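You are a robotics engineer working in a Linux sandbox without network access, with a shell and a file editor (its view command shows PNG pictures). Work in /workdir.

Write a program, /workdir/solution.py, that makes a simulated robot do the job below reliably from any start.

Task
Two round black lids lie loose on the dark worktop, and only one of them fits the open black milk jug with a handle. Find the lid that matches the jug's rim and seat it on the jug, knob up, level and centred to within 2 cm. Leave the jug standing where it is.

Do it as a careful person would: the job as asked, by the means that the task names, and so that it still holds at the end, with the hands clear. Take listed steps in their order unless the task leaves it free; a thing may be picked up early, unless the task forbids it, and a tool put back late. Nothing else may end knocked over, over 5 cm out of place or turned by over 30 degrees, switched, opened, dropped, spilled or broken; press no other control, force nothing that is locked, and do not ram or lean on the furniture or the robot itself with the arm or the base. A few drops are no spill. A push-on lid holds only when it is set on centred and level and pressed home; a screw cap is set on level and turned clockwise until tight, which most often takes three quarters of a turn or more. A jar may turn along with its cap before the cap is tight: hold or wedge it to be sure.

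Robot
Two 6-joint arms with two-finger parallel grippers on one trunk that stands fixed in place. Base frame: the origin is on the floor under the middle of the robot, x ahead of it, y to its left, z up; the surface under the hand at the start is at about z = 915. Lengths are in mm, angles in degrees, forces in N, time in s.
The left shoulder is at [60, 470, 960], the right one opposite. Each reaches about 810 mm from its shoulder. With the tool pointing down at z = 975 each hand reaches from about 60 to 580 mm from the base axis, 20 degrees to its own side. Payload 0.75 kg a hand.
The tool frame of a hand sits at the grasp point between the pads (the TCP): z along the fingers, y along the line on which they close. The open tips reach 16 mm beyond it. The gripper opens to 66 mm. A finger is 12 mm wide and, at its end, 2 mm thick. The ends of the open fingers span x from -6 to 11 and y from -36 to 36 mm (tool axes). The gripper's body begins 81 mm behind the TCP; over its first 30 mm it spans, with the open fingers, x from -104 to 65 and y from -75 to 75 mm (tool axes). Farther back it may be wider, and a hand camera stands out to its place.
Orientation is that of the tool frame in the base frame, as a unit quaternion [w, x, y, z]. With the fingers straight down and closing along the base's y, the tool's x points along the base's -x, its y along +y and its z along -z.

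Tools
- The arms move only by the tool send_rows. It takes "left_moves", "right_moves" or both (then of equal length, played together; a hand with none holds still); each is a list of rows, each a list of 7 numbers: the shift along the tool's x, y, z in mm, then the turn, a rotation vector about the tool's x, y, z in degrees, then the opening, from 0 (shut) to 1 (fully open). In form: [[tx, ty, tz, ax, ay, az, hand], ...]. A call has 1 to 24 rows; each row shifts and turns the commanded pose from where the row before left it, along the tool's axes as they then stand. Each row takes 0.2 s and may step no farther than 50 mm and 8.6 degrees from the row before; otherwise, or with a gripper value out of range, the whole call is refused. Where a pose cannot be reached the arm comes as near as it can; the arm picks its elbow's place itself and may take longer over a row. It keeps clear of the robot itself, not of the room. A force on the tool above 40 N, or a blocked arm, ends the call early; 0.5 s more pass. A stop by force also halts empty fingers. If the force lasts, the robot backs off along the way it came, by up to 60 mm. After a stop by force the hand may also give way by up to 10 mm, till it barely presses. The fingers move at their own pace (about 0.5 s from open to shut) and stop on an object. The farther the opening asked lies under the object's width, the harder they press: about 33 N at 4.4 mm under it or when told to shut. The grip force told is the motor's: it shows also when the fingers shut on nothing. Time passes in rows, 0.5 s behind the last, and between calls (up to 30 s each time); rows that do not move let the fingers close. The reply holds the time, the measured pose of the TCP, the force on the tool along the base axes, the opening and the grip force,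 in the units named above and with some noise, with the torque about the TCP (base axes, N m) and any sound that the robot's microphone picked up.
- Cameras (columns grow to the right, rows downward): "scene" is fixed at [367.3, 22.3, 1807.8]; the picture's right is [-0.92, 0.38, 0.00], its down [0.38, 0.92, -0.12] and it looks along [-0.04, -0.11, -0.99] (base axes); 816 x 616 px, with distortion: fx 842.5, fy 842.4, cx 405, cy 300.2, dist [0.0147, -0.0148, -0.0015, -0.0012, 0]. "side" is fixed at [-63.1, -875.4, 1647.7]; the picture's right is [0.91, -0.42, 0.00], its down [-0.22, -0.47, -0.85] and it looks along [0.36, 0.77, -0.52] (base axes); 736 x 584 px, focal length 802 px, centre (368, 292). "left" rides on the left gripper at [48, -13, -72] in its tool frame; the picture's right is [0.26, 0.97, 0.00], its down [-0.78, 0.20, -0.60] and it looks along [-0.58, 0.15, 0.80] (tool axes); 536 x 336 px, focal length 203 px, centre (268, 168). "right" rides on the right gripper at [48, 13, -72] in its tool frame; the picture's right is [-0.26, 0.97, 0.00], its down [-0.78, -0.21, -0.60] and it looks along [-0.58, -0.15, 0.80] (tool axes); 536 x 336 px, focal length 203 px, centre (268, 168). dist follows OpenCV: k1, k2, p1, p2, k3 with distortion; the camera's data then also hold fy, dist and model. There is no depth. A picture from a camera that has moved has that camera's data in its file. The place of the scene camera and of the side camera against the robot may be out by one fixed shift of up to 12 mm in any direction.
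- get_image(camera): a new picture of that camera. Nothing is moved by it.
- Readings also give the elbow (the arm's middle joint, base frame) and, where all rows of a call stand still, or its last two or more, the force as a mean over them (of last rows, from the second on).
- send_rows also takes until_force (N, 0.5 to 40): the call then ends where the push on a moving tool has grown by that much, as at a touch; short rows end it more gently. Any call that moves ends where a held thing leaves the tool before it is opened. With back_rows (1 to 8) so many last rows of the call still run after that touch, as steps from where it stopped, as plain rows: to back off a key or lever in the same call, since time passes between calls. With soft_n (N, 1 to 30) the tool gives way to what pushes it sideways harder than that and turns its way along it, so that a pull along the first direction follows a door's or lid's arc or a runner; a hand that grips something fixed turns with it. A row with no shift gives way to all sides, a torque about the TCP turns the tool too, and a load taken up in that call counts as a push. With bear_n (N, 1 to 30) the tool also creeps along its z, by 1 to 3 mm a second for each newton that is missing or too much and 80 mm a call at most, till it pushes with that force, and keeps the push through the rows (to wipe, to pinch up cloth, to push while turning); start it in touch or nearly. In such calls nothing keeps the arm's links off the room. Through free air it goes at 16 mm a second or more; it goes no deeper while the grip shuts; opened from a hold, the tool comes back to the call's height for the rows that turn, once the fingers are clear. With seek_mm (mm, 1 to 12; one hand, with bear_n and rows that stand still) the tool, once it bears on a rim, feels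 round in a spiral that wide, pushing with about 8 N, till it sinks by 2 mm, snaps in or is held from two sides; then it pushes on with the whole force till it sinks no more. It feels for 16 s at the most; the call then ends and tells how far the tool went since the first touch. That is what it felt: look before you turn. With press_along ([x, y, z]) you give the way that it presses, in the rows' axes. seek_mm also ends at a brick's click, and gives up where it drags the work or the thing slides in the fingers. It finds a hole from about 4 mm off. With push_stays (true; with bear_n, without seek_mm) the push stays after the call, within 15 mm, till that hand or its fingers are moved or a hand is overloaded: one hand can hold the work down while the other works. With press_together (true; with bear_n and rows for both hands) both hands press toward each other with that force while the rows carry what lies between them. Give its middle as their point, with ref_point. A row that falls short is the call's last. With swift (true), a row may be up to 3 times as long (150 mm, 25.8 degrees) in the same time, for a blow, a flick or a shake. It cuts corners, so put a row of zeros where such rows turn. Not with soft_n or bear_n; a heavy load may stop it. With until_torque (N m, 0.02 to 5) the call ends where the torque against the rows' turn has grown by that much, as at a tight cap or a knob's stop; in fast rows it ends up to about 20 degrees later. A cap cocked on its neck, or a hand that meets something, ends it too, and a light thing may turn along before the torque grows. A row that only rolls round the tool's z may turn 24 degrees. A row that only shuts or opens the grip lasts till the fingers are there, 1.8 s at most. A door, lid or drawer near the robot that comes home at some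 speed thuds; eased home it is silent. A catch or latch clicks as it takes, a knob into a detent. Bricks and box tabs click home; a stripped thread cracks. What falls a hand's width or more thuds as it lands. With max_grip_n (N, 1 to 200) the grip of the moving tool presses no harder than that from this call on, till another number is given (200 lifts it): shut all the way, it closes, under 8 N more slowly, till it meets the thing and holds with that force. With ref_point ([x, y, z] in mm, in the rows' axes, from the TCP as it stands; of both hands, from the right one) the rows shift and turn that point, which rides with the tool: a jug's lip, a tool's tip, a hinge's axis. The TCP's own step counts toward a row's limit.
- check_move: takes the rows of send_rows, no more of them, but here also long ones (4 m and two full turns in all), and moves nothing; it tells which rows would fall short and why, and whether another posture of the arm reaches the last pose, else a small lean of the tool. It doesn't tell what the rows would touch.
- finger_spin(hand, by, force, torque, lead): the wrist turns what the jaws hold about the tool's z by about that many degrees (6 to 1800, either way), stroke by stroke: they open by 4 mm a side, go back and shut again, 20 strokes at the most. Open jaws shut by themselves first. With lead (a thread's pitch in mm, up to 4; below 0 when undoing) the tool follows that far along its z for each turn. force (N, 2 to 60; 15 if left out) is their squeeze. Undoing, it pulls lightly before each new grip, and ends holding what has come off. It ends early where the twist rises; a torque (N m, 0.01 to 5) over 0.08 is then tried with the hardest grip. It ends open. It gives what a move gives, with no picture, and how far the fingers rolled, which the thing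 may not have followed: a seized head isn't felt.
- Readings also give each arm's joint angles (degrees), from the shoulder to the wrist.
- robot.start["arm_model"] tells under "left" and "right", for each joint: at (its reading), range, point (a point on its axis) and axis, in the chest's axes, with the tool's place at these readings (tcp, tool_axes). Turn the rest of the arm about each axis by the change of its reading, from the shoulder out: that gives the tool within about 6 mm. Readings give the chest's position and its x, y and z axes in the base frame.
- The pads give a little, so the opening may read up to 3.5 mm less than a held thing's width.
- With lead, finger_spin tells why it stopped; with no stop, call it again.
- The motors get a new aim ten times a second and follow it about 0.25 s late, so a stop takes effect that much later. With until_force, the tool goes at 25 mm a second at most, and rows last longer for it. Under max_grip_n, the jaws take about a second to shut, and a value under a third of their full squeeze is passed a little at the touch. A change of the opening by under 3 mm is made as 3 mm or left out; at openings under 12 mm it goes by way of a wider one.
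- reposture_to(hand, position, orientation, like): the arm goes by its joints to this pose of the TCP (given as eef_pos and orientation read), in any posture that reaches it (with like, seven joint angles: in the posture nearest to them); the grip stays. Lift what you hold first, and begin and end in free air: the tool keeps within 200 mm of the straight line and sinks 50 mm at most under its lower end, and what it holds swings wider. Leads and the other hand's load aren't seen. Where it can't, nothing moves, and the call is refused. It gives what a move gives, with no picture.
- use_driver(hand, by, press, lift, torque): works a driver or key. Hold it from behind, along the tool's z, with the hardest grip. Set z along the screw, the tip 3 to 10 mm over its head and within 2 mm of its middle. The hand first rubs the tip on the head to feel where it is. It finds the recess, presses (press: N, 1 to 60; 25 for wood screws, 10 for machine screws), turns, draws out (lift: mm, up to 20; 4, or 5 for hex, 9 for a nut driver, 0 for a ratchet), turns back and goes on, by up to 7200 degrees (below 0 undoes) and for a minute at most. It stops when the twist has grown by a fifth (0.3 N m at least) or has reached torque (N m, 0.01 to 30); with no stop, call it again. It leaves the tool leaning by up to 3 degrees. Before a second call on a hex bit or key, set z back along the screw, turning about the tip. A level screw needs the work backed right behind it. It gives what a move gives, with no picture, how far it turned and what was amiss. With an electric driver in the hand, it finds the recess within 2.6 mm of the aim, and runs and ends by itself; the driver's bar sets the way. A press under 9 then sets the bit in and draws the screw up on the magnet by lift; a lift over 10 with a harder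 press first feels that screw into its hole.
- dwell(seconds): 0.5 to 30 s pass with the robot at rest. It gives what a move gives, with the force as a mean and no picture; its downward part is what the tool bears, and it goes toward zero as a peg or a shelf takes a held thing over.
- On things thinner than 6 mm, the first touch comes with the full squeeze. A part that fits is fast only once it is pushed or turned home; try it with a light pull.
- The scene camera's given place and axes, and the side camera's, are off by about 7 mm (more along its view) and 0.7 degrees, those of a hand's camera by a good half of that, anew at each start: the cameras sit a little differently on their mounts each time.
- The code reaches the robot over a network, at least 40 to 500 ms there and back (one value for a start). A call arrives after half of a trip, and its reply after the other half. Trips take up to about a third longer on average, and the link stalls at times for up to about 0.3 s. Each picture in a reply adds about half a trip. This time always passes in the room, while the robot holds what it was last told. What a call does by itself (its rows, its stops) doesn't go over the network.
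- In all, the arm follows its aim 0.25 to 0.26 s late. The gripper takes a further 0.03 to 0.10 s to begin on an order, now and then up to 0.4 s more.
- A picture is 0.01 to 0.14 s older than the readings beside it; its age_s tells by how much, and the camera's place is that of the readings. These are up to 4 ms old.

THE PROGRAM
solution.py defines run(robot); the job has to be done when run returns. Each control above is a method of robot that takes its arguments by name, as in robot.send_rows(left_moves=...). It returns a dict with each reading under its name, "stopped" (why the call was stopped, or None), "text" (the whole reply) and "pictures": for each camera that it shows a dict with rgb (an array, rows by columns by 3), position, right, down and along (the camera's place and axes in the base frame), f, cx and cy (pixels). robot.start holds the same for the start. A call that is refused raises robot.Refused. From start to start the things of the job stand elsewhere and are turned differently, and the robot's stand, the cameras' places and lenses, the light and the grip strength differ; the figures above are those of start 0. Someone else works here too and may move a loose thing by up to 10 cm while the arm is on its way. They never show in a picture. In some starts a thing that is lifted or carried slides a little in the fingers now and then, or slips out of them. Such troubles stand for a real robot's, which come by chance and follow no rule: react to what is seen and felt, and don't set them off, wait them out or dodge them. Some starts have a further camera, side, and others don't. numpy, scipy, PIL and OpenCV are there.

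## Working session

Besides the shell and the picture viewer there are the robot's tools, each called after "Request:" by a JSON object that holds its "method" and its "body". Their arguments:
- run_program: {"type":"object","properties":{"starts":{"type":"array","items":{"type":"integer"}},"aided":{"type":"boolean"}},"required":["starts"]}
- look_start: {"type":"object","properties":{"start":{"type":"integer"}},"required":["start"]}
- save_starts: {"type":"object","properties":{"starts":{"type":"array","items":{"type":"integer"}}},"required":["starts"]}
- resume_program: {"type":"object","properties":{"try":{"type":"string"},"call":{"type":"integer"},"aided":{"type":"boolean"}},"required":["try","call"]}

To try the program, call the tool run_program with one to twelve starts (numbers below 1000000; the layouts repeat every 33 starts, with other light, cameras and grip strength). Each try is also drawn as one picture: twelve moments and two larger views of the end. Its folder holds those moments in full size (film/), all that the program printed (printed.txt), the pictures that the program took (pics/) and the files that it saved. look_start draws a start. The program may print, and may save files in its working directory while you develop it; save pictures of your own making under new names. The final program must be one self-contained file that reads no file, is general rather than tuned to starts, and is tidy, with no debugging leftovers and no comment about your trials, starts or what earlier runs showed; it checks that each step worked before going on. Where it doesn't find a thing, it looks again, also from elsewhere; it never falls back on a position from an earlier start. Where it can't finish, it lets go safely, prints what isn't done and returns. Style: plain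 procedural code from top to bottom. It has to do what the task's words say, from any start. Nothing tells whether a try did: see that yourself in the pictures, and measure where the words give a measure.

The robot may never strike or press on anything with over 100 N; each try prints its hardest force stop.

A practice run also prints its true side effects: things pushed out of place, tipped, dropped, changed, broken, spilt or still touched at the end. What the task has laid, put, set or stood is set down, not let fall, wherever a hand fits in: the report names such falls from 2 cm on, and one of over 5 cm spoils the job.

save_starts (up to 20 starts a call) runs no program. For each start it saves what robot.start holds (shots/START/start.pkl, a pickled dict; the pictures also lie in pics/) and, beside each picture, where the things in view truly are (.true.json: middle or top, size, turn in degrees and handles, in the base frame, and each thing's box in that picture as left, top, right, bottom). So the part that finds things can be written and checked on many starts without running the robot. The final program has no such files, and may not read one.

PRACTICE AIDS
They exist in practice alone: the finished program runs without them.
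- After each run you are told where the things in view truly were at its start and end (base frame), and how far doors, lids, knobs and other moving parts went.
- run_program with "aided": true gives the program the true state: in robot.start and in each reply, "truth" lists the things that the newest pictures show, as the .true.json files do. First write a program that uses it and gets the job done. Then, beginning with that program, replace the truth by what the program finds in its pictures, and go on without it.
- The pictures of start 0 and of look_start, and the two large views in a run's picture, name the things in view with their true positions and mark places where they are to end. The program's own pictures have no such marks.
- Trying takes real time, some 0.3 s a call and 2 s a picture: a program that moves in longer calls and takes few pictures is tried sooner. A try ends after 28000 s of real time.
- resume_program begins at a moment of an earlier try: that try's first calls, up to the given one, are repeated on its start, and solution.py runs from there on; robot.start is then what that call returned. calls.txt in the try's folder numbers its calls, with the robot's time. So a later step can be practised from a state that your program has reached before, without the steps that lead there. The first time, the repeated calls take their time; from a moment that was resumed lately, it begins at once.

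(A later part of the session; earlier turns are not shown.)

View /tmp/a.png

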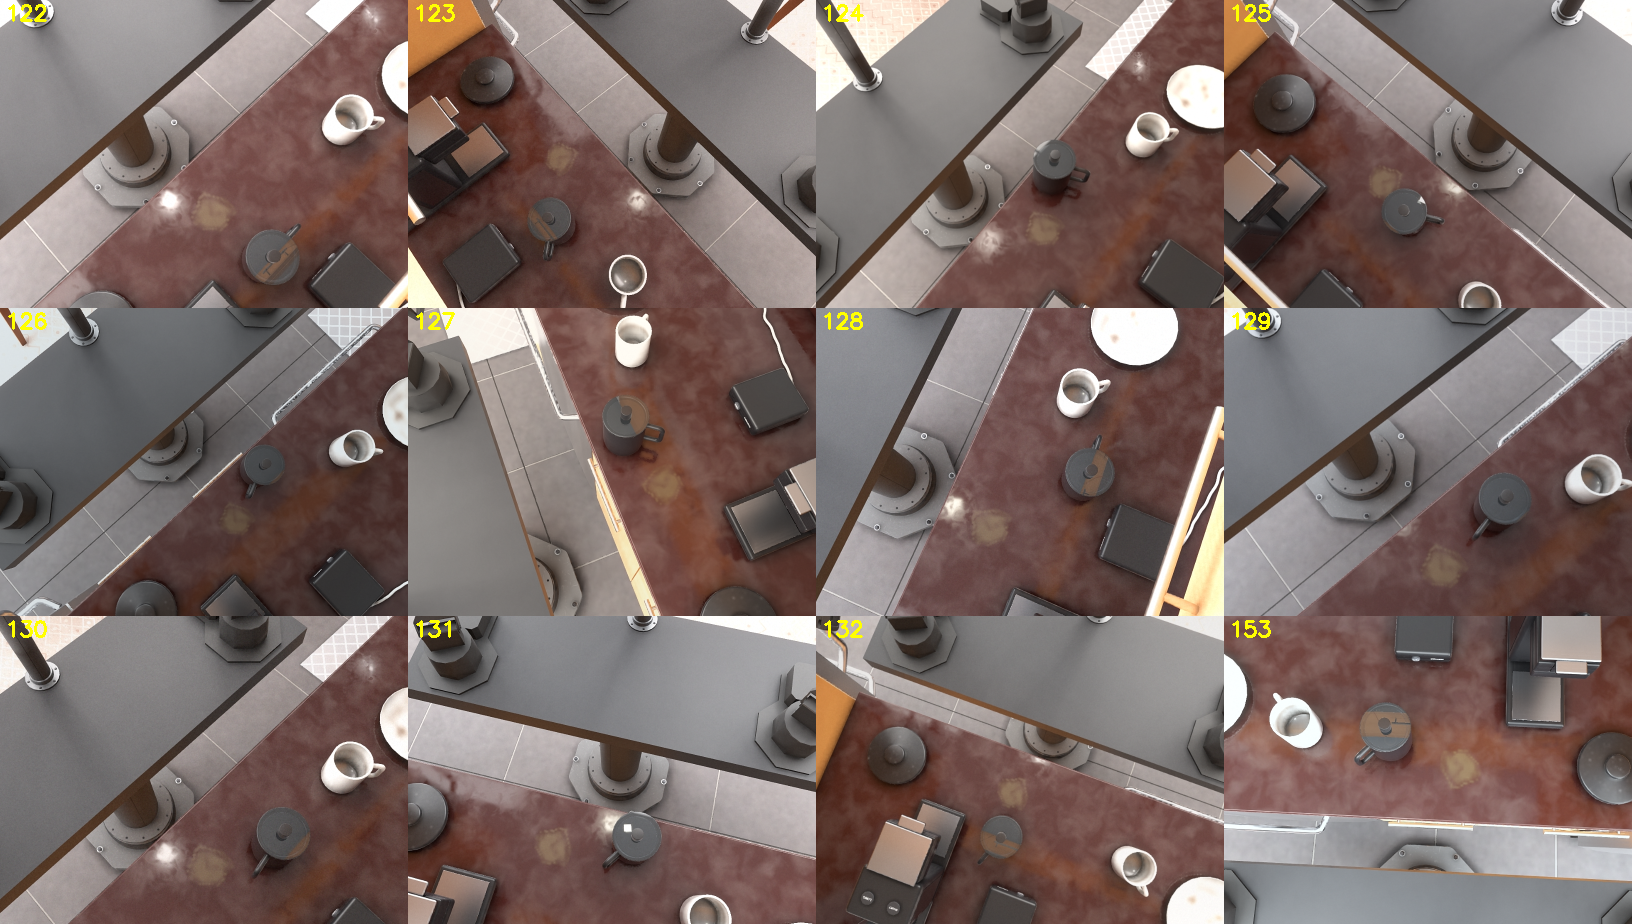

